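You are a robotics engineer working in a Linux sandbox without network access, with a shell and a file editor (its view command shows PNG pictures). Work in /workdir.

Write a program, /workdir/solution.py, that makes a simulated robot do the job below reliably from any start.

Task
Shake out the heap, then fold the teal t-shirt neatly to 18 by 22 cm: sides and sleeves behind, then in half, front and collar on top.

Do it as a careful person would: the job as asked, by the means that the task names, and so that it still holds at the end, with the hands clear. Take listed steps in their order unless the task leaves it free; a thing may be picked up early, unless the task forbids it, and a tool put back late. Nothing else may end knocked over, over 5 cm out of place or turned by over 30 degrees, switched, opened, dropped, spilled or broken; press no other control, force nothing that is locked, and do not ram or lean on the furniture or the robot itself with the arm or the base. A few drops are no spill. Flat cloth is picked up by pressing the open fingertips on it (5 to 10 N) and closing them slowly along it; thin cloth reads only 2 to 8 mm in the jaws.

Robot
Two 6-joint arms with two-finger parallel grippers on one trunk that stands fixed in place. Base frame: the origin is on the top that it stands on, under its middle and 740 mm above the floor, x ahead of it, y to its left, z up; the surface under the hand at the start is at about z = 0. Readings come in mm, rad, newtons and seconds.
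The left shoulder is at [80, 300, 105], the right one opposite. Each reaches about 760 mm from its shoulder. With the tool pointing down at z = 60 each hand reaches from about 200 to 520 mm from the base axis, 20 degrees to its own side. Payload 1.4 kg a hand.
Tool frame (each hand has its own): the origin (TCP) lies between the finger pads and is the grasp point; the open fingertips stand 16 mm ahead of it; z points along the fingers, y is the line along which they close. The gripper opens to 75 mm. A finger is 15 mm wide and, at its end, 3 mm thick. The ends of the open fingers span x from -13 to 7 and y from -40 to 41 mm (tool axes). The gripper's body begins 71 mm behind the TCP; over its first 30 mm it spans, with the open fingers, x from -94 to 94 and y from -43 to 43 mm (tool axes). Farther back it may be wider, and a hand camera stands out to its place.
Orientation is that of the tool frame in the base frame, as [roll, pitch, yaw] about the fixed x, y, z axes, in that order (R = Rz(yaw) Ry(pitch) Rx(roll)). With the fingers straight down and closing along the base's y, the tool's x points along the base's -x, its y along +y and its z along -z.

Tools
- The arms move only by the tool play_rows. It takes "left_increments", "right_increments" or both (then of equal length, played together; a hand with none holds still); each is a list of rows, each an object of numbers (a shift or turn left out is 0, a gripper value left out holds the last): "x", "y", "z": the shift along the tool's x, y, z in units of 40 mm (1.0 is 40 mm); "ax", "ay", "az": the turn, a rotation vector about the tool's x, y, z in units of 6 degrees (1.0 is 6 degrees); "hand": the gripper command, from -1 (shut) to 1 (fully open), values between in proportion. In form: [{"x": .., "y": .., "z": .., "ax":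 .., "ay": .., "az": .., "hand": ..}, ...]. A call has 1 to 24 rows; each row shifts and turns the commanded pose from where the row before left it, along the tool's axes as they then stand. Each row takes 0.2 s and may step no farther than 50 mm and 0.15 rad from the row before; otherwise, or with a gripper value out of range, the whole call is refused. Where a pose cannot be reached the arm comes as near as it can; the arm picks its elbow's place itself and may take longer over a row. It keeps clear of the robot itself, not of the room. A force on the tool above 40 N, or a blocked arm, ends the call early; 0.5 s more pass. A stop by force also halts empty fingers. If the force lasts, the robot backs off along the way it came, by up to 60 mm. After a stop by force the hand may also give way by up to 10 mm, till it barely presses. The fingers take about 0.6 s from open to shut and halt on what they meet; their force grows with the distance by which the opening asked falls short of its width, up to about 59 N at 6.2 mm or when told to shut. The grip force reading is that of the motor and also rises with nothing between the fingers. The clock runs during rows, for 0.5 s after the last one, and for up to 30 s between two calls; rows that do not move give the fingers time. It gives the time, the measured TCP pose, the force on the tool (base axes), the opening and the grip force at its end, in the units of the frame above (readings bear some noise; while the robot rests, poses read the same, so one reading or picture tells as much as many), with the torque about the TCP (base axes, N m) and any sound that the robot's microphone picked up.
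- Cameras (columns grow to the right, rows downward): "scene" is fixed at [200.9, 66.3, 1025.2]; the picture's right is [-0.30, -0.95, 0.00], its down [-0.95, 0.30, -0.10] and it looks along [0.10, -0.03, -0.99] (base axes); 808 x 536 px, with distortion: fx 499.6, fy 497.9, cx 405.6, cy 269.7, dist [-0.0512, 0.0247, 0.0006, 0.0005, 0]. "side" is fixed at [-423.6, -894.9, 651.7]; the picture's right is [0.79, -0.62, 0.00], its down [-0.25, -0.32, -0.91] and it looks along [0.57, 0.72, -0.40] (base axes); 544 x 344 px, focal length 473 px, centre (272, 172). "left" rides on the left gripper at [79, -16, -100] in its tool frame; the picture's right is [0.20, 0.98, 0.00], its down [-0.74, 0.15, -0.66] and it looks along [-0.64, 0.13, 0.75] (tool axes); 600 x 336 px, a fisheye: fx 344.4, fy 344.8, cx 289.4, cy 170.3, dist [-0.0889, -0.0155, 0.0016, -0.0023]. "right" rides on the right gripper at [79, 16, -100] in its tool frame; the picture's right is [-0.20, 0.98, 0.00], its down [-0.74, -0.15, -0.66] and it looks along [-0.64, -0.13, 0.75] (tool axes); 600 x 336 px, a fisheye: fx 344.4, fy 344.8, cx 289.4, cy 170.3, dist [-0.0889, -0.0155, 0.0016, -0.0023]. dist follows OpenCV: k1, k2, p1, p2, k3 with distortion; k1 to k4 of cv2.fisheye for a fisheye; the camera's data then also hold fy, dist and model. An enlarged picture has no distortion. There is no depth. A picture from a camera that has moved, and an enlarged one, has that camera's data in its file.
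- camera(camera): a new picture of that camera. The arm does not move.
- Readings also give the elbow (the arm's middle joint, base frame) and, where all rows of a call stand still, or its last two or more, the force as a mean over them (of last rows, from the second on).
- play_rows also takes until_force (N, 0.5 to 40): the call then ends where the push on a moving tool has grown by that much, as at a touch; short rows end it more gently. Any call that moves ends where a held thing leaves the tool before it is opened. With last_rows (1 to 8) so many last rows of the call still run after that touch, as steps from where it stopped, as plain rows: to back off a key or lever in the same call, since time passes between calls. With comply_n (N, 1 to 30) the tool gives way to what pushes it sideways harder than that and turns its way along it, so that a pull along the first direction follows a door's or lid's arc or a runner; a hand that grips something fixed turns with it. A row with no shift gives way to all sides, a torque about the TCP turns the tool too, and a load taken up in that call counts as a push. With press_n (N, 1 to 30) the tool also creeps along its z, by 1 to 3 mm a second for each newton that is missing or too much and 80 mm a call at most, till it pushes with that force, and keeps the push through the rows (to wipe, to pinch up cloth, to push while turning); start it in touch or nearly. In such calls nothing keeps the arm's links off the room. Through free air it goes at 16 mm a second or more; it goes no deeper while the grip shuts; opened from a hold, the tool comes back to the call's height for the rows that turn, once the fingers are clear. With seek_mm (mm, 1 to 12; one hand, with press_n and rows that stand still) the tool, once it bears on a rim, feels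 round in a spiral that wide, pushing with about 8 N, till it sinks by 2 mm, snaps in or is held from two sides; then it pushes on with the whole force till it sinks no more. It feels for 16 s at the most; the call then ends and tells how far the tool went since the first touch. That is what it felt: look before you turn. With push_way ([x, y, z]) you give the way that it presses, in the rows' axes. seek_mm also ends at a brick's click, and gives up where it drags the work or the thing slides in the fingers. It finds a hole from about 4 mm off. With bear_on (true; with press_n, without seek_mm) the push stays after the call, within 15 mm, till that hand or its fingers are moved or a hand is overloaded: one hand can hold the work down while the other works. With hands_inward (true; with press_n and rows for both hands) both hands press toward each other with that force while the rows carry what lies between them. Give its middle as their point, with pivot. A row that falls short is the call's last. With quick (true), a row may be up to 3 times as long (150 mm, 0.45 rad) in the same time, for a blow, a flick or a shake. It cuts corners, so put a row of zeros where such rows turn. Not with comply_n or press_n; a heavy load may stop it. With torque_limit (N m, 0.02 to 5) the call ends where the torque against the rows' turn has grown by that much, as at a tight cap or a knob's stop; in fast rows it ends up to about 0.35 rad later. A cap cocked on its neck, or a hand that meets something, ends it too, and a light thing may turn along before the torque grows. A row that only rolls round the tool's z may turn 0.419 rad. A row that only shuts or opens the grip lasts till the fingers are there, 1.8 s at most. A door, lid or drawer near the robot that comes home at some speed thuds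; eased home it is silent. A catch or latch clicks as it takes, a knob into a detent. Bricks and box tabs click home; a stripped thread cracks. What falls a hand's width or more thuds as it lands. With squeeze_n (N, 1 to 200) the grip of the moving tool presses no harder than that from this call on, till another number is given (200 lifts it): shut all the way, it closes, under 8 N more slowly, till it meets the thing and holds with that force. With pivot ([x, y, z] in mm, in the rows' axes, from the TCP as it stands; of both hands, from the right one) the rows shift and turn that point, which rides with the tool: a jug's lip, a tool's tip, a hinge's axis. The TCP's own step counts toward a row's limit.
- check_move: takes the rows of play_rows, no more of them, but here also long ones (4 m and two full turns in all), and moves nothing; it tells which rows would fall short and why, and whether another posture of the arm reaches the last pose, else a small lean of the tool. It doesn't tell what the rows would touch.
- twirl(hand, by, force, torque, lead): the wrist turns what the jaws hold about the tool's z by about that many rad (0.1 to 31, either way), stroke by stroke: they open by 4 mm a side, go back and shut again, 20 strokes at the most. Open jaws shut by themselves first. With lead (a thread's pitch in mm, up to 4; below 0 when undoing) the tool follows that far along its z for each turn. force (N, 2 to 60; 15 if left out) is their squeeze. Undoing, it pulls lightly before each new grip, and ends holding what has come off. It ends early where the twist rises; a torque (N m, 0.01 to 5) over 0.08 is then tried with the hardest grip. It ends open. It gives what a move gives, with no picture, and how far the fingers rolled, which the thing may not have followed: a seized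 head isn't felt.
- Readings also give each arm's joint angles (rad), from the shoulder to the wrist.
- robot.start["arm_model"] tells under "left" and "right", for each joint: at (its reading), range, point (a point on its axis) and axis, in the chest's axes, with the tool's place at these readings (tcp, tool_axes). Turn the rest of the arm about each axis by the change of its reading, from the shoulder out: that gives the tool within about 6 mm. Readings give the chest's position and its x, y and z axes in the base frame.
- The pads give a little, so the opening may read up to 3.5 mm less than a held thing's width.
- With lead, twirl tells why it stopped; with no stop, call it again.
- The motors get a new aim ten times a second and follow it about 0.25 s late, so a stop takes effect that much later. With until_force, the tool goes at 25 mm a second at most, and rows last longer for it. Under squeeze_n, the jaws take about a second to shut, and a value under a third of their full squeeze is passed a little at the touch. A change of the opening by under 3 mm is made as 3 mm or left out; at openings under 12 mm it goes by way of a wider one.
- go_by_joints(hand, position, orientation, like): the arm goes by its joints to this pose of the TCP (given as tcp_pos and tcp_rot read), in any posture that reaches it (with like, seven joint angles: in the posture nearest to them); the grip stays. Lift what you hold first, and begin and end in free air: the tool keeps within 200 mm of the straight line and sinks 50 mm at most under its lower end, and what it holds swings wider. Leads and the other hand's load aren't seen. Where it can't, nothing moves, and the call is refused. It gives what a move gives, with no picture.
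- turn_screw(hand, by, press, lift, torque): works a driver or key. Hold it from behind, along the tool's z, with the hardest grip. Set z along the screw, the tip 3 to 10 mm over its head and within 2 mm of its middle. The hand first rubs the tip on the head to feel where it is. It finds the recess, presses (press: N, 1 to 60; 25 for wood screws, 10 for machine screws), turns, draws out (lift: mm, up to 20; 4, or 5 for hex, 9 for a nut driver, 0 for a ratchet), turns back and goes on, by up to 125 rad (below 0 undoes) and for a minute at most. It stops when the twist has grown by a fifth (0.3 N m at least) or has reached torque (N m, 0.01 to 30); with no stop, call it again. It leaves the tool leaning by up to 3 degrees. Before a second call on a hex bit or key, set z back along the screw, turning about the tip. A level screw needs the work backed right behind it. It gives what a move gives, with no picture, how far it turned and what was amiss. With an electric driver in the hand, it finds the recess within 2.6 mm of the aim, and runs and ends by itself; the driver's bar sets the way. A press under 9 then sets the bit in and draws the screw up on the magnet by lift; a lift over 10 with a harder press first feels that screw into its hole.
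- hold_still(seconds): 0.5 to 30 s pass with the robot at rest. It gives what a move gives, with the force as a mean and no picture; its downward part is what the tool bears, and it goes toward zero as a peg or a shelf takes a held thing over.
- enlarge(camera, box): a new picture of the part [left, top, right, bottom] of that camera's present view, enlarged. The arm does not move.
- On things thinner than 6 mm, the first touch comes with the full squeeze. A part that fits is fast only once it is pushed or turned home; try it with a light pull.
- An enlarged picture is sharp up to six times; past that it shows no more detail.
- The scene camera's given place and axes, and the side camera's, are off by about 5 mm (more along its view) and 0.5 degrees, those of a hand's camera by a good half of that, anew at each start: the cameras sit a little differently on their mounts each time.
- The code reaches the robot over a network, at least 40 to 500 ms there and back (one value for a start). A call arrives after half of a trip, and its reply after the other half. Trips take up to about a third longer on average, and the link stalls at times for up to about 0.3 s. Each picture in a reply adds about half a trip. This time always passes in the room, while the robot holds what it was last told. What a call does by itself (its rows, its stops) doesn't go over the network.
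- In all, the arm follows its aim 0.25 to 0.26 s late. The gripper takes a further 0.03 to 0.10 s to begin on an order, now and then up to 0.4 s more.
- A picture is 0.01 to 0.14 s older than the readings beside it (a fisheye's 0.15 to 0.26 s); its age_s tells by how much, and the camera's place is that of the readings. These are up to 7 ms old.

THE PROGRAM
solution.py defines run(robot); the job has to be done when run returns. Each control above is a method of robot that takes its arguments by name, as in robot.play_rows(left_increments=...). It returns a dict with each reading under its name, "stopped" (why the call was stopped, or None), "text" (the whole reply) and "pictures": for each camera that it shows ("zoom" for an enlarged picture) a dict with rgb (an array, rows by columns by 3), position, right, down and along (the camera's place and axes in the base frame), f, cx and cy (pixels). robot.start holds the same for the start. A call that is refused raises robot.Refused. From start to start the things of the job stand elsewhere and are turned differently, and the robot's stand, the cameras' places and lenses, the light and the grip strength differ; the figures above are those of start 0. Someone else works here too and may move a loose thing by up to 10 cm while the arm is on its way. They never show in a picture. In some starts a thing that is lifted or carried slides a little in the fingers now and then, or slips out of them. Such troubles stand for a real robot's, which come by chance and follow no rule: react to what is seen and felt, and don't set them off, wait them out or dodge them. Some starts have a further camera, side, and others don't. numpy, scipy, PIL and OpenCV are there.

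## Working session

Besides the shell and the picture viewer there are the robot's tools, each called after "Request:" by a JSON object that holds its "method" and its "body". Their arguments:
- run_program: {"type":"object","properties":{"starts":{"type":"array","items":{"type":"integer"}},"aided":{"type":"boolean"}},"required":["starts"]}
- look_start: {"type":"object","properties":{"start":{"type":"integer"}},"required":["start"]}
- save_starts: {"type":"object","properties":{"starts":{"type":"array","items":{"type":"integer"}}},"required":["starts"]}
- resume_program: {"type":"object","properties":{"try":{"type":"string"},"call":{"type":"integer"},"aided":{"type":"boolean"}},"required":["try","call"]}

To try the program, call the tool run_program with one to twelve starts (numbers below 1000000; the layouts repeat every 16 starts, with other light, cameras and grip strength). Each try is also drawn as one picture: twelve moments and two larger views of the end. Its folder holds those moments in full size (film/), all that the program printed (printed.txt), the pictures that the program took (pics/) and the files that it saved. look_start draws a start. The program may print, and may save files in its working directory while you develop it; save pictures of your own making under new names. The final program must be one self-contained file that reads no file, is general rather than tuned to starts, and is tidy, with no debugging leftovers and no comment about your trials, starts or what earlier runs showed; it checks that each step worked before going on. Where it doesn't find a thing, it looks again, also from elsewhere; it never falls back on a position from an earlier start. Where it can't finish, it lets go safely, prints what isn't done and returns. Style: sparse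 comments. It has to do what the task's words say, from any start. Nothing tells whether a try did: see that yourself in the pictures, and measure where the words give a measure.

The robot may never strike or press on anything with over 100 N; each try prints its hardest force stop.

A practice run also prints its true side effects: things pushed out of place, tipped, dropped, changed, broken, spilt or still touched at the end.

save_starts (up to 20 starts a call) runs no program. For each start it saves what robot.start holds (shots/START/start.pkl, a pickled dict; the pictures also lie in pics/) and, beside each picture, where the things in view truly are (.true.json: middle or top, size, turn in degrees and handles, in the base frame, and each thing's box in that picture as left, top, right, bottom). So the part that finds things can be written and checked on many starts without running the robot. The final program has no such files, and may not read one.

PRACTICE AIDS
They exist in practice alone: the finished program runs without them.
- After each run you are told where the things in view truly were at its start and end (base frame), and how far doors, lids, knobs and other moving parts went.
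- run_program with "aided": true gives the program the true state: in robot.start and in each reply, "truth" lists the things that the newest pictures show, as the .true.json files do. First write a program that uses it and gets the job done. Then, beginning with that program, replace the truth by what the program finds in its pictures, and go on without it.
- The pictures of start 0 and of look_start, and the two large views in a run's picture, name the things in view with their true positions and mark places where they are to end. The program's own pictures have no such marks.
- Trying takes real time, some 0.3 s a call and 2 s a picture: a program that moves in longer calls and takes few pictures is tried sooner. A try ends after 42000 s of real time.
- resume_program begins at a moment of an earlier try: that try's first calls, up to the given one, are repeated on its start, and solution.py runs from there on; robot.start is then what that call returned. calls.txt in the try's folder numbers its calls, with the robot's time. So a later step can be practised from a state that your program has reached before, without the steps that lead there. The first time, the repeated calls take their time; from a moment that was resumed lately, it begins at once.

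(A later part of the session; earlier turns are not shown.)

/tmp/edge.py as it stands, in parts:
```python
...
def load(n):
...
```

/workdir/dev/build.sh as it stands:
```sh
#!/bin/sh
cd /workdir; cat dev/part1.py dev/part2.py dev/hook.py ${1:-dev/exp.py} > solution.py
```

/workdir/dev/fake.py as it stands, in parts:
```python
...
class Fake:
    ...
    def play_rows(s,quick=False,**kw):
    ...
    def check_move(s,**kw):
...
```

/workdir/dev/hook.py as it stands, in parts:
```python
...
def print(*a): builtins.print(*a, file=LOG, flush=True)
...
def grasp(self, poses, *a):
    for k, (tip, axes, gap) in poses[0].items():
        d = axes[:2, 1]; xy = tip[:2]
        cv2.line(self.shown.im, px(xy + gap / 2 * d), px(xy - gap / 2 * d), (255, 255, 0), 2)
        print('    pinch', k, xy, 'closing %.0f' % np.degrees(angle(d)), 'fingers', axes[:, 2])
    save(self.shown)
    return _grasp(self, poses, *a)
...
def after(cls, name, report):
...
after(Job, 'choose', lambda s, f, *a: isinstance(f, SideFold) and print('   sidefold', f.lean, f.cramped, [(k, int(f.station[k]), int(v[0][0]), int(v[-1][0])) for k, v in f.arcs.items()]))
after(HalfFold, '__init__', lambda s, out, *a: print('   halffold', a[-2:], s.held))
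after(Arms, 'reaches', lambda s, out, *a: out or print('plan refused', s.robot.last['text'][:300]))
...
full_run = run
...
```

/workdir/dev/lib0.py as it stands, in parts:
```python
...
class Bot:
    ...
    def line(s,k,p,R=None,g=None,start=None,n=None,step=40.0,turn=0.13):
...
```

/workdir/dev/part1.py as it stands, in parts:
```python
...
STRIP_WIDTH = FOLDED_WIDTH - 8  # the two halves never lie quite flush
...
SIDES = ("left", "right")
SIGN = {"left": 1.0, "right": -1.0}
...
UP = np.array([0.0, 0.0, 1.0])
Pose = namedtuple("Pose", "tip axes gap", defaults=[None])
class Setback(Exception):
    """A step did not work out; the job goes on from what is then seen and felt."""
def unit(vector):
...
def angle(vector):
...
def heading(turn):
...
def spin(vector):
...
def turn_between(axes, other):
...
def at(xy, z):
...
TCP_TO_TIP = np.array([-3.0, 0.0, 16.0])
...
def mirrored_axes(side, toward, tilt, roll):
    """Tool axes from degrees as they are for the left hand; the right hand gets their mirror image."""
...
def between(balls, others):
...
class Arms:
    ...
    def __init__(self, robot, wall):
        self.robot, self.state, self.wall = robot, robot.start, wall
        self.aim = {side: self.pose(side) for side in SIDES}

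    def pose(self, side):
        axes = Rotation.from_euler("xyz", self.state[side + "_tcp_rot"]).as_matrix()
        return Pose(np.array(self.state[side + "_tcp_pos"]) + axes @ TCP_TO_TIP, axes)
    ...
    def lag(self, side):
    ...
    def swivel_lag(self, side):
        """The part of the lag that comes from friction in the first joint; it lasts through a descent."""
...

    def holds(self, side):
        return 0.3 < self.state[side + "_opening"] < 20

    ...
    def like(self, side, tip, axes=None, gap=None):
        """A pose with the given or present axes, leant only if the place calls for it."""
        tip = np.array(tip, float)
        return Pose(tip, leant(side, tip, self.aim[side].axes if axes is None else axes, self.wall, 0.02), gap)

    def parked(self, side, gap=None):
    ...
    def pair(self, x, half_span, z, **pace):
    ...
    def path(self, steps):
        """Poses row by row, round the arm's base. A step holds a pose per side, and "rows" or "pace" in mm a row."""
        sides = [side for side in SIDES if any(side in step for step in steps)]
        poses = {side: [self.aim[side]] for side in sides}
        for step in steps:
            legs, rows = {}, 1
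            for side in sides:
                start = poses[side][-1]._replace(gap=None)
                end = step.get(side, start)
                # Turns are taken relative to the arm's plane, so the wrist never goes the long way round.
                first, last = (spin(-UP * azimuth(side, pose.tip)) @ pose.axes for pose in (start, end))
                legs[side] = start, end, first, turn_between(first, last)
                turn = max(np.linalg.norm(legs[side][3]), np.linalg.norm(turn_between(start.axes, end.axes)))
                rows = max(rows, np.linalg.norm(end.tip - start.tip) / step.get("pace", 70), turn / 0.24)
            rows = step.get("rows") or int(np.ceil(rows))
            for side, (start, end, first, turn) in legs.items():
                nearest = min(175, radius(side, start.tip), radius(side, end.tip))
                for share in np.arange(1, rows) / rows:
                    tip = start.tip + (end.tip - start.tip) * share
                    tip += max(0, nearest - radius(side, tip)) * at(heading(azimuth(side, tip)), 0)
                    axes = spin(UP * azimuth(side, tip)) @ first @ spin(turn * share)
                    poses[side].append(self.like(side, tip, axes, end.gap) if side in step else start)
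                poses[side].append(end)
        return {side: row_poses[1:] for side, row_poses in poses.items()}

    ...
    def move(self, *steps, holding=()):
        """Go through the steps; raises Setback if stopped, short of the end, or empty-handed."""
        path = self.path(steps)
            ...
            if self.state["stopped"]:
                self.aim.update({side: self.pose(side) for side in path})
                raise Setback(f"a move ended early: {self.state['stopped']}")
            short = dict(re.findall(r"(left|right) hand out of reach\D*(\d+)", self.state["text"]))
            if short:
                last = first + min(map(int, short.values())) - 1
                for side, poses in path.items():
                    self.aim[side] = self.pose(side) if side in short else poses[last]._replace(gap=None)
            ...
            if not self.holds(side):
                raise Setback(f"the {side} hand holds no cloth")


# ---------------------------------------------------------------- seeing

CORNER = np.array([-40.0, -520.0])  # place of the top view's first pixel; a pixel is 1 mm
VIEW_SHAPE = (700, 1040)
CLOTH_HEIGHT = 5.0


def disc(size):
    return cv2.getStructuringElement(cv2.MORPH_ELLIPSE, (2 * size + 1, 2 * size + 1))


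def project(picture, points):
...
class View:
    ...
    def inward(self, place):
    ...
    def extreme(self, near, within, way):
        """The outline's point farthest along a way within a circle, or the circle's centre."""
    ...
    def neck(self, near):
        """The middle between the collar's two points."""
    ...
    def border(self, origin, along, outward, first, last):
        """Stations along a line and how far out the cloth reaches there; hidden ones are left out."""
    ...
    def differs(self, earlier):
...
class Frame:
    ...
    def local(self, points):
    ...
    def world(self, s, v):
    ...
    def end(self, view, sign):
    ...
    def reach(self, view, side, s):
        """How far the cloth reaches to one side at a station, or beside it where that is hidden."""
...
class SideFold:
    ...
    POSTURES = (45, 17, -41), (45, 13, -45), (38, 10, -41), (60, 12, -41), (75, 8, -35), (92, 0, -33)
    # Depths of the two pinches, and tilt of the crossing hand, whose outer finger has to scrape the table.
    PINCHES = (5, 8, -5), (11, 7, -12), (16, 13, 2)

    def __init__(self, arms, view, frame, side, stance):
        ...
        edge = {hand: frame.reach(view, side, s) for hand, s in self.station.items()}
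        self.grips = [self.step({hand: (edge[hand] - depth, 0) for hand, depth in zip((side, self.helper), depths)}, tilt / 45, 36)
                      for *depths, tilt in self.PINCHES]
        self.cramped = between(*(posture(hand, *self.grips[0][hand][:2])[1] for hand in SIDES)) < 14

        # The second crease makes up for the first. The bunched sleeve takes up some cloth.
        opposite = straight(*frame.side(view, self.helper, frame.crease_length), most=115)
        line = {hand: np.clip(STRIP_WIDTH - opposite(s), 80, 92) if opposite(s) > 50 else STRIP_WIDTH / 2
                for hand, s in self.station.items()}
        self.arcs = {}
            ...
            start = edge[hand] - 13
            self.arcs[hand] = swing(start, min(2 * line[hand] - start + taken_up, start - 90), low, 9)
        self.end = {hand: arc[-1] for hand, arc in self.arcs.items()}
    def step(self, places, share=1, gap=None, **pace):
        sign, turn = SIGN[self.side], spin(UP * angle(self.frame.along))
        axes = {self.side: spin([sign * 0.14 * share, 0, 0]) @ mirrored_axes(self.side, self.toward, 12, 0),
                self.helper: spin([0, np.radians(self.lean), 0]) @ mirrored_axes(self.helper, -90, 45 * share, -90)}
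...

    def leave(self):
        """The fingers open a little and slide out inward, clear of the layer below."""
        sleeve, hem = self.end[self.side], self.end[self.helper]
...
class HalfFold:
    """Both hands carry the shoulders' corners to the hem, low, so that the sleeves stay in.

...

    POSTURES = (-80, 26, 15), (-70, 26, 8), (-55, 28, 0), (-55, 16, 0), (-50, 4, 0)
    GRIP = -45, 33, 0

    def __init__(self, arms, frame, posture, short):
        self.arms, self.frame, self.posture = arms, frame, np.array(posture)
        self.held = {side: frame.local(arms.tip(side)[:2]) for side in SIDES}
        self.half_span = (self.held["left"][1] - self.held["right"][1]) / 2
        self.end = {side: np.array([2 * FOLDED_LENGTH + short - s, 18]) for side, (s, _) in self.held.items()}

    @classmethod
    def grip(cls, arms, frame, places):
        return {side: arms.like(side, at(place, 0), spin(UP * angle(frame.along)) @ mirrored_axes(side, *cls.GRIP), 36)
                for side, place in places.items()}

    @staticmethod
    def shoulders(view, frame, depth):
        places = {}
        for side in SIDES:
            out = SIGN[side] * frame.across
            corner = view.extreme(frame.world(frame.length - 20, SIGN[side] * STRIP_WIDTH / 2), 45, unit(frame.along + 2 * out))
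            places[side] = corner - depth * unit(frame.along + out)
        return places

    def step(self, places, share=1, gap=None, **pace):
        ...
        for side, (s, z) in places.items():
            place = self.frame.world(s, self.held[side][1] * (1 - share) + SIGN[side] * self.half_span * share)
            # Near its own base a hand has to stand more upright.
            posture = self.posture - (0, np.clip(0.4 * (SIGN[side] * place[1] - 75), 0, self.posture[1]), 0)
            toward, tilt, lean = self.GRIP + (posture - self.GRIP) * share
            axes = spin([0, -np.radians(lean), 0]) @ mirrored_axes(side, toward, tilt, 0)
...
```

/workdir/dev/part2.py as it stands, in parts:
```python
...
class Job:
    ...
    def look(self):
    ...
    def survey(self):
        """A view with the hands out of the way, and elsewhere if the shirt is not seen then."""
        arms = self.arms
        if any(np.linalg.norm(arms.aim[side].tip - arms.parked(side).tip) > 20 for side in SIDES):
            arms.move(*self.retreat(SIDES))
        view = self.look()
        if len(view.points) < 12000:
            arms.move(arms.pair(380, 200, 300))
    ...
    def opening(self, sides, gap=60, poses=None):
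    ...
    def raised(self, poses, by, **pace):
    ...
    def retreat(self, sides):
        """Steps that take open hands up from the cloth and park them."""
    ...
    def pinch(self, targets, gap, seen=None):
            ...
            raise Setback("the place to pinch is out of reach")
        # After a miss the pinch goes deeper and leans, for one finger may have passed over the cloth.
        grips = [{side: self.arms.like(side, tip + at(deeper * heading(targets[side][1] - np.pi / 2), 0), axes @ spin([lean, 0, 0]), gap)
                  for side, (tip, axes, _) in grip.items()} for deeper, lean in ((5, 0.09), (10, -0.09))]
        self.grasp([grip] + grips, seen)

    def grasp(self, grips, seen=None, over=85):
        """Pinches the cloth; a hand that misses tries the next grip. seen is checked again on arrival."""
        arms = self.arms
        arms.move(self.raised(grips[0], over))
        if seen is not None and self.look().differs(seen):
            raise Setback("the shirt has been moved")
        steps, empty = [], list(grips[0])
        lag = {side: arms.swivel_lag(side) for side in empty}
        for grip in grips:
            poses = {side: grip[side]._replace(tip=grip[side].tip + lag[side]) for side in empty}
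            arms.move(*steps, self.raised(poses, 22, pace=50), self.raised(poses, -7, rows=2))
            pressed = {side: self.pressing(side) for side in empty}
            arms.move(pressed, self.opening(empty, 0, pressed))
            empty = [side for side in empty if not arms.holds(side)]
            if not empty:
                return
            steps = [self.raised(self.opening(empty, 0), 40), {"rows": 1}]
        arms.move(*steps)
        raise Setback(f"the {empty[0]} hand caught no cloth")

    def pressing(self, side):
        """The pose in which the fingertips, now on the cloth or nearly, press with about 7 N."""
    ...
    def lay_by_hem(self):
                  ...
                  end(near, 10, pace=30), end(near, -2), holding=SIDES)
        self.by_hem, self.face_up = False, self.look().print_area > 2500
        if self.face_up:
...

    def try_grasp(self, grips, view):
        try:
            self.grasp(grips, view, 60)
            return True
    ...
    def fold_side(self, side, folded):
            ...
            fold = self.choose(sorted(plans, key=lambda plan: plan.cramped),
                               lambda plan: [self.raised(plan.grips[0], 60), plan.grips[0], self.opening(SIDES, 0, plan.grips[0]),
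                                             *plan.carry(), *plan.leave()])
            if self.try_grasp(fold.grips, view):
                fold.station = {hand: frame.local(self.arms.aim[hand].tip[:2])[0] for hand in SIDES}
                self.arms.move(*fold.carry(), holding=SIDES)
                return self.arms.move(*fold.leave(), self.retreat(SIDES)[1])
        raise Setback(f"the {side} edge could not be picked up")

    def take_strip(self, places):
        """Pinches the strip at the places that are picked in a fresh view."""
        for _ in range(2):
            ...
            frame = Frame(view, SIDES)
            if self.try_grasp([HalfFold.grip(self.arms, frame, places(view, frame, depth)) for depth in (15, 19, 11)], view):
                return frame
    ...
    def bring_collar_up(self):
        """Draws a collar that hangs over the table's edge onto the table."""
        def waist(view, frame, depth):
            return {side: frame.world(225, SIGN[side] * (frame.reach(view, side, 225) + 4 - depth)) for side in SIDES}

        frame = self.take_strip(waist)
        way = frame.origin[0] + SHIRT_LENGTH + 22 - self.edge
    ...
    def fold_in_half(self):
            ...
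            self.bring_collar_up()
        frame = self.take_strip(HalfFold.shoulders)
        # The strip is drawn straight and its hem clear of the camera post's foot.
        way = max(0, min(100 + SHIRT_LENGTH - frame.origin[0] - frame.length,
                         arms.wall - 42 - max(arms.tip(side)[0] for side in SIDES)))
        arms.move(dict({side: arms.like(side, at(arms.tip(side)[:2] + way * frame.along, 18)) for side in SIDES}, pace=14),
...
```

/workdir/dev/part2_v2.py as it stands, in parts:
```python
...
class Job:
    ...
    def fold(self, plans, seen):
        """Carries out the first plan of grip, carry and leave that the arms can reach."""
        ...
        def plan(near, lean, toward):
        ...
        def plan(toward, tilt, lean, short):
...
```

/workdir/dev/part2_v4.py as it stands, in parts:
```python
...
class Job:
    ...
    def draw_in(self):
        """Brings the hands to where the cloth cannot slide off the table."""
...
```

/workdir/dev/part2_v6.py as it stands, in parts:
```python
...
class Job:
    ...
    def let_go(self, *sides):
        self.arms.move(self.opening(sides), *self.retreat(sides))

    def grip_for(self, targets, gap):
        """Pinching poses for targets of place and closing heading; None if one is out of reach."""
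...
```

```bash
cd /workdir; grep -h -B3 -A2 "stopped in row" runs/030_start66/log.txt runs/030_start82/log.txt runs/029_start34/log.txt runs/030_start27/log.txt | cut -c1-260 | head -70; grep -c "left the\|slid\|slip" runs/0{26,27,29,30}_*/log.txt | grep -v ":0"
```

```text
#61 [138.2|5495] grasp r [217 -19   3] e[-1  3 10] F[0 1 8] o40.0 f0 t0
#62 [139.9|5602] grasp r [228 -18   3] e[10  4 10] F[2 2 5] o0.7 f59 t-3
#63 [142.1|5756] let_go l [291 410 166] e[1 0 1] F[-2 -1 -2] o75.1 f0 t1
   ! ['stopped in row 15 (right hand): the held thing left the tool; the commanded pose is now the measured one']
#64 [146.8|5922] take_tail r [264 198 448] e[0 0 0] F[ 0 -1  0] o0.0 f45 t-1
setback: a move ended early: stopped in row 15 (right hand): the held thing left the tool; the commanded pose is now the measured one
#65 [150.6|5971] let_go l [292 410 167] e[2 0 2] F[0 0 0] o75.1 f0 t1 | r [ 291 -411  165] e[ 1 -1  0] F[-1 -1 -1] o75.1 f0 t0
#66    v12_take_hold area 23642 print 0 open 0.18 top 108.0 [[337, 130, 40], [231, 142, 2], [277, 267, 2], [251, 77, 7], [374, 218, 2]]
--
#11 [20.7|798] grasp r [263 -54   2] e[2 4 9] F[2 2 7] o40.0 f0 t0
#12 [22.1|865] grasp r [259 -54   2] e[-3  3  9] F[1 2 6] o1.1 f59 t1
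#13 [23.9|939] let_go l [289 411 162] e[-1  1 -3] F[-3 -2 -3] o74.8 f0 t0
   ! ['stopped in row 16 (right hand): the held thing left the tool; the commanded pose is now the measured one']
#14 [28.0|1073] take_tail r [264 199 456] e[0 0 0] F[ 0 -1  0] o0.0 f44 t-1
setback: a move ended early: stopped in row 16 (right hand): the held thing left the tool; the commanded pose is now the measured one
#15 [31.4|1137] let_go l [289 411 162] e[-1  1 -3] F[0 0 0] o74.8 f0 t1 | r [ 287 -420  167] e[ -3 -10   2] F[-2  0 -2] o75.0 f0 t-2
#16    v03_take_hold area 27366 print 438 open 0.2 top 101.0 [[324, 207, 89], [281, 102, 41], [334, 259, 1], [238, 104, 1], [264, 200, 2]]
--
#91 [183.7|4290] grasp r [185  23   3] e[-1  6 10] F[0 2 5] o2.1 f21 t-0
#92 [185.6|4339] let_go l [289 410 163] e[-1  0 -2] F[-4 -2 -3] o75.0 f0 t0
#93 [190.1|4433] take_tail r [261 199 544] e[ 1 -1  4] F[ 0  0 -1] o1.9 f21 t-1
   ! ['stopped in row 12 (right hand): the held thing left the tool; the commanded pose is now the measured one']
#94 [193.1|4498] take_tail r [ 280 -257  136] e[0 0 0] F[0 0 1] o0.0 f0 t1
setback: a move ended early: stopped in row 12 (right hand): the held thing left the tool; the commanded pose is now the measured one
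#95 [195.2|4514] let_go l [289 410 163] e[-1  0 -2] F[0 1 0] o75.0 f0 t0 | r [ 289 -410  166] e[-1  0  1] F[-2  2 -2] o74.9 f0 t0
#96    v17_take_hold area 41508 print 0 open 0.31 top 58.0 [[354, 240, 2], [316, 112, 10], [302, -216, 1], [257, 121, 1], [303, 28, 18]]
--
#168 [267.5|8260] grasp l [489  57  99] e[ 1 -1 14] F[-1  0  0] o49.9 f0 t2
#170 [269.1|8284] grasp l [496  49  17] e[ 7 -9 24] F[-1  0  4] o49.9 f0 t3
#171 [275.0|8470] grasp l [498  49  16] e[ 9 -8 23] F[0 0 3] o3.7 f20 t3
   ! ['the left forearm leant on something, up to 16 N', 'stopped in row 9 (left hand): the arm was blocked; the commanded pose is now the measured one']
#172 [277.4|8544] take_tail l [487  43 132] e[0 0 0] F[ 2 -2  1] o3.5 f19 t13
setback: a move ended early: stopped in row 9 (left hand): the arm was blocked; the commanded pose is now the measured one
#173 [279.0|8591] let_go r [ 292 -409  167] e[2 1 2] F[0 0 1] o75.0 f0 t0
   ! ['the left forearm leant on something, up to 5 N']
runs/026_start11/log.txt:2
runs/027_start2/log.txt:2
runs/029_start34/log.txt:2
runs/030_start66/log.txt:2
runs/030_start82/log.txt:2
```

```bash
cd /workdir; python3 - <<'E'
import re,glob
for f in sorted(glob.glob('runs/0[23][0-9]_start*/log.txt')):
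    L=open(f).read().split('\n')
    for i,l in enumerate(L):
        if re.match(r'#\d+ \[.*\] grasp',l):
            for m in re.finditer(r'([lr]) \[[^\]]*\] e\[[^\]]*\] F\[[^\]]*\] o([\d.]+) f(\d+)',l):
                o=float(m[2])
                if 0.25<o<1.5:
                    tag=[x for x in L[:i] if re.match(r'#\d+ +v\d+',x)]
                    nxt=' '.join(L[i+1:i+9])
                    print(f.split('/')[1],l.split()[0],tag[-1].split()[1] if tag else '',m[1],o,m[3],'LOST' if ('left the tool' in nxt or 'holds no' in nxt) else '')
E
```

```text
021_start1 #69 v15_take_shoulders l 1.1 60 LOST
021_start2 #11 v02_take_tail r 1.1 59 
021_start2 #42 v10_take_tail r 1.4 59 
021_start2 #100 v24_take_tail r 1.4 59 
025_start9 #19 v04_fold_side l 1.1 52 
026_start2 #24 v04_regrip r 1.4 60 
027_start2 #25 v04_regrip r 1.3 59 LOST
029_start28 #103 v14_regrip r 1.4 51 
029_start34 #24 v04_regrip r 0.8 59 
029_start34 #67 v12_take_tail r 1.1 59 
029_start34 #79 v14_regrip r 1.3 59 
030_start27 #6 v01_take_hold l 0.5 1 LOST
030_start29 #69 v12_regrip l 1.3 53 
030_start66 #31 v05_regrip r 0.7 60 
030_start66 #62 v11_take_tail r 0.7 59 LOST
030_start66 #93 v16_regrip r 0.4 0 
030_start82 #12 v02_take_tail r 1.1 59 LOST
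030_start82 #70 v11_take_tail r 1.3 59 
```

```bash
cd /workdir; cat > dev/exp_joint.py <<'E'
def experiment(robot):
    job = Job(robot); arms = job.arms
    arms.move(*job.retreat(SIDES))
    print(robot.check_move(left_increments=[{"x": 1}])['text'])
    for side in SIDES:
        a = arms.aim[side]
        robot.play_rows(**{side + '_increments': [{"x": 0.4, "ax": 0.7}]})
        r = robot.go_by_joints(hand=side, position=(a.tip - a.axes @ TCP_TO_TIP).tolist(), orientation=Rotation.from_matrix(a.axes).as_euler('xyz').tolist(), like=list(arms.state[side + '_joint angles']))
        print(r['text']); arms.state = r
        print(side, arms.lag(side), np.degrees(turn_between(a.axes, arms.pose(side).axes)))
    arms.move(arms.pair(380, 120, 150))
    for side in SIDES: print(side, arms.lag(side), np.degrees(turn_between(arms.aim[side].axes, arms.pose(side).axes)))
    arms.move(*job.retreat(SIDES))
    for side in SIDES: print(side, arms.lag(side), np.degrees(turn_between(arms.aim[side].axes, arms.pose(side).axes)))
E
sh dev/build.sh dev/exp_joint.py; python3 -c "
import pickle; d=pickle.load(open('shots/0/start.pkl','rb')); print(list(d))"
```

```text
['stopped', 'text', 'clock', 'left_tcp_pos', 'left_tcp_rot', 'left_force', 'left_torque', 'left_opening', 'left_finger_force', 'left_joint angles', 'left_elbow', 'right_tcp_pos', 'right_tcp_rot', 'right_force', 'right_torque', 'right_opening', 'right_finger_force', 'right_joint angles', 'right_elbow', 'chest position', 'chest axes', 'pictures', 'arm_model']
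```

Request:
{"method": "run_program", "body": {"starts": [0], "aided": true}}

```text
start 0: the program ran to its end; ended at 10 s after 8 calls; force stops 0; side effects: none; picture: runs/031_start0/film.png
truly, at the start (base frame, mm): teal t-shirt middle [184.0, -113.0, 32.0], its own corners (two of the hem, then the upper outer ends) [[152.0, -132.0, 2.0], [178.0, -78.0, 1.0], [181.0, -18.0, 1.0], [213.0, -169.0, 1.0]], the middle of its top edge [205.0, -95.0, 61.0], 19% lying open; black diamond middle [210.0, -517.0, 17.0], turned -106.0 degrees; beige diamond middle [135.0, -517.0, 8.0], turned -68.0 degrees; gold diamond middle [210.0, -602.0, 13.0], turned -64.0 degrees; black diamond middle [135.0, -602.0, 17.0], turned -111.0 degrees; beige diamond middle [60.0, -517.0, 8.0], turned -94.0 degrees
truly, at the end (base frame, mm): teal t-shirt middle [184.0, -113.0, 32.0], its own corners (two of the hem, then the upper outer ends) [[152.0, -132.0, 2.0], [178.0, -78.0, 1.0], [181.0, -18.0, 1.0], [213.0, -169.0, 1.0]], the middle of its top edge [205.0, -95.0, 61.0], 19% lying open; black diamond middle [210.0, -517.0, 17.0], turned -106.0 degrees; beige diamond middle [135.0, -517.0, 8.0], turned -68.0 degrees; gold diamond middle [210.0, -602.0, 13.0], turned -64.0 degrees; black diamond middle [135.0, -602.0, 17.0], turned -111.0 degrees; beige diamond middle [60.0, -517.0, 8.0], turned -94.0 degrees; beige diamond middle [60.0, -602.0, 8.0], turned -70.0 degrees
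```

```bash
cd /workdir; cut -c1-250 runs/031_start0/log.txt
```

```text
began 14:36:28 /workdir/runs/031_start0
#1 [1.7|6] experiment l [294 408 163] e[ 4 -2 -2] F[1 1 0] o75.0 f0 t-0 | r [ 295 -412  165] e[ 5 -2  0] F[2 0 0] o75.0 f0 t-0
every row is in reach
clock: 4.1
left_tcp_pos: [283.8, 407.5, 179.6]
left_tcp_rot: [-3.134, 0.119, -2.696]
left_force: [-2.3, -0.5, -3.0]
left_torque: [-0.01, 0.0, 0.0]
left_opening: 75.0
left_finger_force: 0.0
left_joint angles: [-0.452, -0.01, 0.0, 1.604, 1.429, 1.562, -0.007]
left_elbow: [75.2, 307.0, 369.0]
right_tcp_pos: [289.0, -409.1, 181.3]
right_tcp_rot: [-3.14, 0.124, 2.695]
right_force: [2.0, 0.6, 1.4]
right_torque: [0.01, -0.01, -0.04]
right_opening: 75.0
right_finger_force: 0.0
right_joint angles: [-0.443, 0.007, 0.0, 1.58, 1.431, 1.573, 0.003]
right_elbow: [80.1, -309.1, 369.0]
chest position: [-0.1, -0.1, 105.0]
chest axes: [[1.0, 0.0, 0.0], [0.0, 1.0, 0.0], [0.0, 0.0, 1.0]]
left [1.75 0.51 0.93] [0.44 0.06 0.03]
clock: 6.3
left_tcp_pos: [284.1, 407.5, 179.7]
left_tcp_rot: [-3.133, 0.12, -2.698]
left_force: [-1.7, 0.3, -1.8]
left_torque: [-0.01, -0.04, -0.03]
left_opening: 75.0
left_finger_force: 0.0
left_joint angles: [-0.452, -0.01, 0.0, 1.604, 1.428, 1.562, -0.007]
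left_elbow: [75.2, 307.0, 369.0]
right_tcp_pos: [283.0, -406.2, 179.4]
right_tcp_rot: [-3.138, 0.115, 2.696]
right_force: [-0.1, 0.7, 0.0]
right_torque: [-0.02, -0.06, -0.02]
right_opening: 75.0
right_finger_force: 0.0
right_joint angles: [-0.442, -0.012, 0.0, 1.607, 1.431, 1.576, 0.003]
right_elbow: [75.0, -306.8, 368.9]
chest position: [-0.1, -0.1, 105.0]
chest axes: [[1.0, 0.0, 0.0], [0.0, 1.0, 0.0], [0.0, 0.0, 1.0]]
right [ 2.68 -1.67  1.15] [ 0.2   0.29 -0.03]
#7 [8.1|29] experiment l [379 120 151] e[-1  0  1] F[-4  3 -2] o75.0 f0 t-0 | r [ 375 -120  149] e[-5  0 -1] F[-4 -2 -3] o75.0 f0 t0
left [ 1.    0.31 -0.73] [ 0.28 -0.52 -0.61]
right [4.83 0.24 1.27] [-0.35 -0.52 -0.18]
#8 [10.3|36] experiment l [290 410 163] e[ 0  0 -2] F[-2 -1 -1] o75.0 f0 t0 | r [ 287 -412  161] e[-3 -2 -4] F[-1  1 -2] o75.0 f0 t-0
left [0.3  0.11 2.26] [-0.21  0.4   0.49]
right [2.96 2.17 4.  ] [ 0.48 -0.34 -0.08]
```

```bash
cd /workdir; python3 - <<'E'
def sub(f, pairs):
    s=open(f).read()
    for a,b in pairs:
        assert s.count(a)==1,(s.count(a),a)
        s=s.replace(a,b)
    open(f,'w').write(s)
sub('dev/part1.py',[
("""        self.aim = {side: self.pose(side) for side in SIDES}

    def pose(""","""        self.aim = {side: self.pose(side) for side in SIDES}
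        self.unsure = set()  # hands whose aim is known only roughly since a move was cut short

    def pose("""),
("self.aim[side].axes if axes is None else axes, self.wall, 0.02), gap)","self.aim[side].axes if axes is None else axes, self.wall - 8, 0.02), gap)"),
("""                self.aim.update({side: self.pose(side) for side in path})
                raise Setback(f"a move ended""","""                self.aim.update({side: self.pose(side) for side in path})
                self.unsure.update(path)
                raise Setback(f"a move ended"""),
("""            if short:
                last =""","""            if short:
                self.unsure.update(path)
                last ="""),
("""                raise Setback(f"the {side} hand holds no cloth")

""","""                raise Setback(f"the {side} hand holds no cloth")

    def park(self, sides):
        \"\"\"Parks open hands from free air; an aim that is unsure is then set anew.\"\"\"
        for side in self.unsure.intersection(sides):
            tip, axes, _ = self.parked(side)
            with suppress(self.robot.Refused):
                self.state = self.robot.go_by_joints(
                    hand=side, position=(tip - axes @ TCP_TO_TIP).tolist(), like=list(self.state[side + "_joint angles"]),
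                    orientation=Rotation.from_matrix(axes).as_euler("xyz").tolist())
                self.aim[side] = Pose(tip, axes)
                self.unsure.remove(side)

""".replace('''def park(self, sides):
        """Parks open hands from free air; an aim that is unsure is then set anew."""''','''def reset_aim(self, sides):
        """Gives parked hands whose aim is unsure a known one."""''')),
# side fold
("""    # Depths of the two pinches, and tilt of the crossing hand, whose outer finger has to scrape the table.
    PINCHES = (5, 8, -5), (11, 7, -12), (16, 13, 2)
""",""),
("""        self.grips = [self.step({hand: (edge[hand] - depth, 0) for hand, depth in zip((side, self.helper), depths)}, tilt / 45, 36)
                      for *depths, tilt in self.PINCHES]
        self.cramped = between(*(posture(hand, *self.grips[0][hand][:2])[1] for hand in SIDES)) < 14
""","""        # The crossing hand leans outward, for its outer finger has to scrape the table.
        self.grip = self.step({side: (edge[side] - 5, 0), self.helper: (edge[self.helper] - 8, 0)}, -0.11, 36)
        self.cramped = between(*(posture(hand, *self.grip[hand][:2])[1] for hand in SIDES)) < 14
"""),
("""        line = {hand: np.clip(STRIP_WIDTH - opposite(s), 80, 92) if opposite(s) > 50 else STRIP_WIDTH / 2
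                for hand, s in self.station.items()}""",
"""        self.line = {hand: np.clip(STRIP_WIDTH - opposite(s), 78, 96) if opposite(s) > 50 else STRIP_WIDTH / 2
                     for hand, s in self.station.items()}"""),
("min(2 * line[hand] - start","min(2 * self.line[hand] - start"),
("spin([sign * 0.14 * share, 0, 0])","spin([sign * (0.04 + 0.1 * share), 0, 0])"),
("""    def leave(self):
        \"\"\"The fingers open a little""","""    def draw_in(self, view):
        \"\"\"Steps that roll the crease farther in where it is seen to lie too far out.\"\"\"
        s, out = self.frame.side(view, self.side, 190)
        steps = []
        for hand, part in ((self.helper, s < 90), (self.side, s > 130)):
            excess = np.median(out[part]) - self.line[hand] if part.sum() > 2 else 0
            if excess > 8:
                self.end[hand] = self.end[hand] - (min(2 * excess - 6, 45), 0)
                steps = [self.step(self.end, pace=15)]
        return steps

    def leave(self):
        \"\"\"The fingers open a little"""),
# half fold
('''"""Both hands carry the shoulders' corners to the hem''','''"""Both hands carry the shoulders to the hem'''),
("""    POSTURES = (-80, 26, 15), (-70, 26, 8), (-55, 28, 0), (-55, 16, 0), (-50, 4, 0)
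    GRIP = -45, 33, 0

    def __init__(self, arms, frame, posture, short):
        self.arms, self.frame, self.posture = arms, frame, np.array(posture)
        self.held = {side: frame.local(arms.tip(side)[:2]) for side in SIDES}
        self.half_span = (self.held["left"][1] - self.held["right"][1]) / 2
""","""    POSTURES = (-80, 26, 15), (-80, 30, 15), (-70, 26, 8), (-55, 28, 0), (-55, 16, 0), (-50, 4, 0)
    GRIP = np.array([-45, 32, 0])

    def __init__(self, arms, frame, posture, short):
        self.arms, self.frame, self.posture = arms, frame, np.array(posture)
        self.held = {side: frame.local(arms.tip(side)[:2]) for side in SIDES}
"""),
("""    def grip(cls, arms, frame, places):
        return {side: arms.like(side, at(place, 0), spin(UP * angle(frame.along)) @ mirrored_axes(side, *cls.GRIP), 36)
                for side, place in places.items()}

    @staticmethod
    def shoulders(view, frame, depth):
        places = {}
        for side in SIDES:
            out = SIGN[side] * frame.across
            corner = view.extreme(frame.world(frame.length - 20, SIGN[side] * STRIP_WIDTH / 2), 45, unit(frame.along + 2 * out))
            places[side] = corner - depth * unit(frame.along + out)
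        return places
""","""    def grip(cls, arms, frame, places, upright=0):
        axes = {side: spin(UP * angle(frame.along)) @ mirrored_axes(side, *cls.GRIP - (0, upright, 0)) for side in SIDES}
        return {side: arms.like(side, at(frame.world(*places[side]), 0), axes[side], 36) for side in SIDES}

    @classmethod
    def at_shoulders(cls, arms, view, frame):
        \"\"\"A grip close beside the collar; cloth beyond the fingers would flip back in the fold.\"\"\"
        middle = np.clip(frame.local(view.neck(frame.world(frame.length, 0)))[1], -10, 10)
        places = {}
        for side in SIDES:
            v = middle + 65 * SIGN[side]
            edge = view.border(frame.origin, frame.across, frame.along, v - 3, v + 4)[1]
            if not len(edge):
                raise Setback(f"the {side} shoulder is not to be seen")
            places[side] = edge.mean() - 12, v
        return cls.grip(arms, frame, places)

    @classmethod
    def at_waist(cls, arms, view, frame):
        return cls.grip(arms, frame, {side: (225, SIGN[side] * (frame.reach(view, side, 225) - 10)) for side in SIDES}, 9)
"""),
("""            place = self.frame.world(s, self.held[side][1] * (1 - share) + SIGN[side] * self.half_span * share)
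            # Near its own base a hand has to stand more upright.
            posture = self.posture - (0, np.clip(0.4 * (SIGN[side] * place[1] - 75), 0, self.posture[1]), 0)
""","""            place = self.frame.world(s, self.held[side][1])
            # The tilt keeps the wrist between its own base and the other wrist.
            aside = SIGN[side] * place[1]
            posture = self.posture + (0, np.clip(0.4 * (np.clip(aside, 64, 75) - aside), -self.posture[1], 10), 0)
"""),
])
sub('dev/part2.py',[
("""        arms = self.arms
        arms.move(self.opening(sides), *self.retreat(sides))
        # A free hand far from its aim shows that the aim was lost track of in a blocked move.
        arms.aim.update({side: arms.pose(side) for side in sides if np.linalg.norm(arms.lag(side)) > 14})
""","""        self.arms.move(self.opening(sides), *self.retreat(sides))
        self.arms.reset_aim(sides)
"""),
("""            arms.move(*self.retreat(SIDES))
        view = self.look()""","""            arms.move(*self.retreat(SIDES))
        arms.reset_aim(SIDES)
        view = self.look()"""),
("""        # After a miss the pinch goes deeper and leans, for one finger may have passed over the cloth.
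        grips = [{side: self.arms.like(side, tip + at(deeper * heading(targets[side][1] - np.pi / 2), 0), axes @ spin([lean, 0, 0]), gap)
                  for side, (tip, axes, _) in grip.items()} for deeper, lean in ((5, 0.09), (10, -0.09))]
        self.grasp([grip] + grips, seen)
""","""        self.grasp(grip, {side: heading(closing - np.pi / 2) for side, (_, closing) in targets.items()}, seen)
"""),
("""    def grasp(self, grips, seen=None, over=85):
        \"\"\"Pinches the cloth; a hand that misses tries the next grip. seen is checked again on arrival.\"\"\"
        arms = self.arms
        arms.move(self.raised(grips[0], over))
        if seen is not None and self.look().differs(seen):
            raise Setback("the shirt has been moved")
        steps, empty = [], list(grips[0])
        lag = {side: arms.swivel_lag(side) for side in empty}
        for grip in grips:
            poses = {side: grip[side]._replace(tip=grip[side].tip + lag[side]) for side in empty}
            arms.move(*steps, self.raised(poses, 22, pace=50), self.raised(poses, -7, rows=2))
            pressed = {side: self.pressing(side) for side in empty}
            arms.move(pressed, self.opening(empty, 0, pressed))
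            empty = [side for side in empty if not arms.holds(side)]
            if not empty:
                return
            steps = [self.raised(self.opening(empty, 0), 40), {"rows": 1}]
        arms.move(*steps)
        raise Setback(f"the {empty[0]} hand caught no cloth")
""","""    def grasp(self, grip, inward, seen=None, over=85):
        \"\"\"Pinches the cloth; a hand that misses tries again farther inward. seen is checked again on arrival.\"\"\"
        arms = self.arms
        arms.move(self.raised(grip, over))
        if seen is not None and self.look().differs(seen):
            raise Setback("the shirt has been moved")
        poses = {side: pose._replace(tip=pose.tip + arms.swivel_lag(side)) for side, pose in grip.items()}
        steps, empty = [], list(grip)
        for lean in (0.09, 0.06, 0):
            arms.move(*steps, self.raised(poses, 22, pace=50), self.raised(poses, -7, rows=2))
            landed = {side: arms.tip(side) for side in empty}
            pressed = {side: self.pressing(side) for side in empty}
            arms.move(pressed, self.opening(empty, 0, pressed))
            # A very thin hold is at the cloth's rim and will do only as a last resort.
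            empty = [side for side in empty if not arms.holds(side, 1.15 if lean else 0.3)]
            if not empty:
                return
            steps = [self.raised(self.opening(grip, 0), 40), {"rows": 1}]
            for side, (tip, axes, gap) in poses.items():
                if side in empty:
                    # The hand has slid toward the finger that bore the load; the other one is lowered.
                    slid = np.sign((arms.tip(side) - landed[side]) @ axes[:, 1])
                    poses[side] = Pose(tip + at(5 * inward[side], 0), axes @ spin([-slid * lean, 0, 0]), gap)
                else:
                    poses[side] = Pose(at(tip, 10), axes)
        arms.move(*steps)
        raise Setback(f"the {empty[0]} hand caught no cloth")
"""),
("self.look().print_area > 2500","self.look().print_area > 1200"),
("""    def try_grasp(self, grips, view):
        try:
            self.grasp(grips, view, 60)""","""    def try_grasp(self, grip, inward, view):
        try:
            self.grasp(grip, inward, view, 60)"""),
("""[self.raised(plan.grips[0], 60), plan.grips[0], self.opening(SIDES, 0, plan.grips[0]),""","""[self.raised(plan.grip, 60), plan.grip, self.opening(SIDES, 0, plan.grip),"""),
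("""            if self.try_grasp(fold.grips, view):""","""            if self.try_grasp(fold.grip, dict.fromkeys(SIDES, -SIGN[side] * frame.across), view):"""),
("""                return self.arms.move(*fold.leave(), self.retreat""","""                return self.arms.move(*fold.draw_in(self.look()), *fold.leave(), self.retreat"""),
("""    def take_strip(self, places):
        \"\"\"Pinches the strip at the places that are picked in a fresh view.\"\"\"""","""    def take_strip(self, grip_in):
        \"\"\"Pinches the strip with a grip that is picked in a fresh view.\"\"\""""),
("""            if self.try_grasp([HalfFold.grip(self.arms, frame, places(view, frame, depth)) for depth in (15, 19, 11)], view):""",
"""            inward = {side: -0.6 * (frame.along + SIGN[side] * frame.across) for side in SIDES}
            if self.try_grasp(grip_in(self.arms, view, frame), inward, view):"""),
("""        def waist(view, frame, depth):
            return {side: frame.world(225, SIGN[side] * (frame.reach(view, side, 225) + 4 - depth)) for side in SIDES}

        frame = self.take_strip(waist)""","""        frame = self.take_strip(HalfFold.at_waist)"""),
("HalfFold.shoulders","HalfFold.at_shoulders"),
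("arms.wall - 42 -","arms.wall - 46 -"),
])
sub('dev/part1.py',[("""    def holds(self, side):
        return 0.3 <""","""    def holds(self, side, least=0.3):
        return least <""")])
sub('dev/hook.py',[("poses[0].items()","poses.items()"),
("after(HalfFold, '__init__'","after(SideFold, 'draw_in', lambda s, out, view: print('   held crease', s.frame.side(view, s.side, 330)[1][::4].round(), 'from', s.frame.side(view, s.side, 330)[0][::4].round(), 'line', [round(v) for v in s.line.values()], 'draw', bool(out), s.end))\nafter(Arms, 'reset_aim', lambda s, out, *a: s.robot.last is s.state and 'left_tcp_pos' in s.state and None)\nafter(HalfFold, '__init__'")])
E
sed -i "/after(Arms, 'reset_aim'/d" dev/hook.py
cat > dev/exp.py <<'E'
def experiment(robot):
    LIMIT[0] = 280
    full_run(robot)
E
cat >> dev/fake.py <<'E'
E
sh dev/build.sh; python3 dev/fake3.py 23 $(ls runs/030_start23/v*.pkl | sed -n '1,10p') runs/030_start23/v11*.pkl runs/030_start23/v11*.pkl runs/030_start23/v12*.pkl $(ls runs/030_start23/v*.pkl | sed -n '12,$p') | tail -50 | cut -c1-240
```

```text
   side left [154. 154. 153. 154. 155. 155. 157. 157. 159. 159. 180. 193. 219. 209. 191. 156. 102.]
   side right [155. 155. 155. 154. 155. 155. 157. 156. 156. 158. 191. 204. 185. 179. 172. 141.  91.]
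   sidefold 17 False [('left', 306, 200, 6), ('right', 45, 138, 43)]
    pinch left [379.87 219.96] closing 50 fingers [ 0.16 -0.1  -0.98]
    pinch right [120.15 147.18] closing 93 fingers [-0.29 -0.09 -0.95]
#52 [82.5|2] grasp l [380 220  60] e[0 0 0] F[0 0 0] o36.0 f0 t1 | r [120 147  60] e[0 0 0] F[0 0 0] o36.0 f0 t2
#54 [84.1|2] grasp l [380 220   2] e[0 0 9] F[0 0 0] o36.0 f0 t1 | r [120 147   2] e[0 0 9] F[0 0 0] o36.0 f0 t-5
#55 [85.2|2] grasp l [380 220   2] e[ 0  0 19] F[0 0 0] o4 f0 t1 | r [120 147   2] e[ 0  0 19] F[0 0 0] o4 f0 t-5
#56 [87.7|2] fold_side l [384  12  25] e[0 0 0] F[0 0 0] o4 f0 t6 | r [122  45  28] e[0 0 0] F[0 0 0] o4 f0 t43
#57    v11_fold_side area 102954 print 0 open 0.19 top 97.0 [[252, -174, 2], [268, -116, 1], [260, -56, 1], [319, -199, 1], [297, -128, 61]]
   held crease [87. 89. 90. 92. 92. 91. 91. 90. 90.] from [ 23.  47.  71.  99. 119. 143. 167. 191. 215.] line [86, 86] draw False {'left': array([ 6.11, 25.  ]), 'right': array([43.83, 28.  ])}
#58 [91.3|2] fold_side l [290 410 165] e[0 0 0] F[0 0 0] o75.0 f0 t0 | r [ 290 -410  165] e[0 0 0] F[0 0 0] o75.0 f0 t-0
#59    v12_fold_side area 102954 print 0 open 0.19 top 97.0 [[252, -174, 2], [268, -116, 1], [260, -56, 1], [319, -199, 1], [297, -128, 61]]
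frame [69.    7.58] [1.   0.02] 434.9380849205587
   side left [79. 81. 82. 84. 84. 84. 84. 83. 83. 82. 83. 83. 83. 84. 82. 80. 77.]
   sidefold 17 False [('right', 309, 178, 36), ('left', 45, 140, 47)]
    pinch right [ 382.15 -176.86] closing 132 fingers [ 0.16  0.11 -0.98]
    pinch left [ 116.52 -138.99] closing 90 fingers [-0.29  0.08 -0.95]
#62 [94.4|2] grasp l [ 117 -139   60] e[0 0 0] F[0 0 0] o36.0 f0 t0 | r [ 382 -177   60] e[0 0 0] F[0 0 0] o36.0 f0 t-1
#64 [96.0|2] grasp l [ 117 -139    2] e[0 0 9] F[0 0 0] o36.0 f0 t5 | r [ 382 -177    2] e[0 0 9] F[0 0 0] o36.0 f0 t-1
#65 [97.1|2] grasp l [ 117 -139    2] e[ 0  0 19] F[0 0 0] o4 f0 t5 | r [ 382 -177    2] e[ 0  0 19] F[0 0 0] o4 f0 t-1
#66 [99.6|2] fold_side l [115 -39  28] e[0 0 0] F[0 0 0] o4 f0 t-43 | r [380 -24  25] e[0 0 0] F[0 0 0] o4 f0 t-6
#67    v13_fold_side area 69328 print 2 open 0.19 top 97.0 [[252, -174, 2], [268, -116, 1], [260, -56, 1], [319, -199, 1], [297, -128, 61]]
   held crease [86. 87. 88. 89. 91. 91. 91. 90.] from [ 28.  52.  76.  99. 123. 147. 171. 195.] line [89, 88] draw False {'right': array([36.72, 25.  ]), 'left': array([47.12, 28.  ])}
#68 [103.2|2] fold_side l [290 410 165] e[0 0 0] F[0 0 0] o75.0 f0 t0 | r [ 290 -410  165] e[0 0 0] F[0 0 0] o75.0 f0 t-0
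#69    v14_fold_in_half area 69328 print 2 open 0.19 top 97.0 [[252, -174, 2], [268, -116, 1], [260, -56, 1], [319, -199, 1], [297, -128, 61]]
frame [67.    0.09] [1.   0.02] 432.32021831212745
   side left [77. 80. 82. 84. 84. 84. 83. 83. 82. 83. 82. 83. 83. 83. 83. 82. 80.]
   side right [79. 80. 81. 82. 83. 84. 84. 84. 84. 83. 82. 83. 83. 83. 80. 78. 75.]
#71    v15_take_strip area 69333 print 1 open 0.19 top 97.0 [[252, -174, 2], [268, -116, 1], [260, -56, 1], [319, -199, 1], [297, -128, 61]]
frame [67.    0.05] [1.   0.02] 432.34376445630045
   side left [77. 80. 82. 84. 84. 84. 83. 83. 82. 83. 82. 82. 83. 83. 83. 82. 80.]
   side right [79. 80. 81. 82. 84. 84. 84. 84. 84. 84. 82. 83. 83. 83. 80. 78. 75.]
    pinch left [476.47  76.8 ] closing 46 fingers [ 0.38 -0.37 -0.85]
    pinch right [478.07 -53.2 ] closing 136 fingers [ 0.37  0.38 -0.85]
#73 [106.3|2] grasp l [476  77  60] e[0 0 0] F[0 0 0] o36.0 f0 t0 | r [478 -53  60] e[0 0 0] F[0 0 0] o36.0 f0 t-0
#75 [107.9|2] grasp l [476  77   2] e[0 0 9] F[0 0 0] o36.0 f0 t0 | r [478 -53   2] e[0 0 9] F[0 0 0] o36.0 f0 t-0
#76 [109.0|2] grasp l [476  77   2] e[ 0  0 19] F[0 0 0] o4 f0 t0 | r [478 -53   2] e[ 0  0 19] F[0 0 0] o4 f0 t-0
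#77 [110.5|2] fold_in_half l [505  77  18] e[0 0 0] F[0 0 0] o4 f0 t0 | r [507 -53  18] e[0 0 0] F[0 0 0] o4 f0 t-0
#78    v16_fold_in_half area 67293 print 0 open 0.19 top 97.0 [[252, -174, 2], [268, -116, 1], [260, -56, 1], [319, -199, 1], [297, -128, 61]]
frame [97.   -0.33] [1.   0.02] 434.28504564854853
   side left [78. 79. 81. 82. 83. 83. 83. 82. 82. 82. 83. 82. 83. 82. 82.]
   side right [79. 80. 81. 82. 82. 84. 83. 83. 83. 83. 82. 82. 82. 82. 83.]
   halffold ((-80, 26, 15), -10) {'left': array([409.72,  68.81]), 'right': array([408.47, -61.19])}
#80 [114.9|2] fold_in_half l [116  69  18] e[0 0 0] F[0 0 0] o4 f0 t15 | r [120 -61  18] e[0 0 0] F[0 0 0] o4 f0 t-15
#81 [118.2|2] fold_in_half l [290 410 165] e[0 0 0] F[0 0 0] o75.0 f0 t0 | r [ 290 -410  165] e[0 0 0] F[0 0 0] o75.0 f0 t-0
#82    v17_check_packet area 30243 print 1311 open 0.19 top 97.0 [[252, -174, 2], [268, -116, 1], [260, -56, 1], [319, -199, 1], [297, -128, 61]]
folded 180.62794494628906 211.4139862060547 0.9796719225330875 5730 74.81310045707235
The shirt is shaken out and folded.
```

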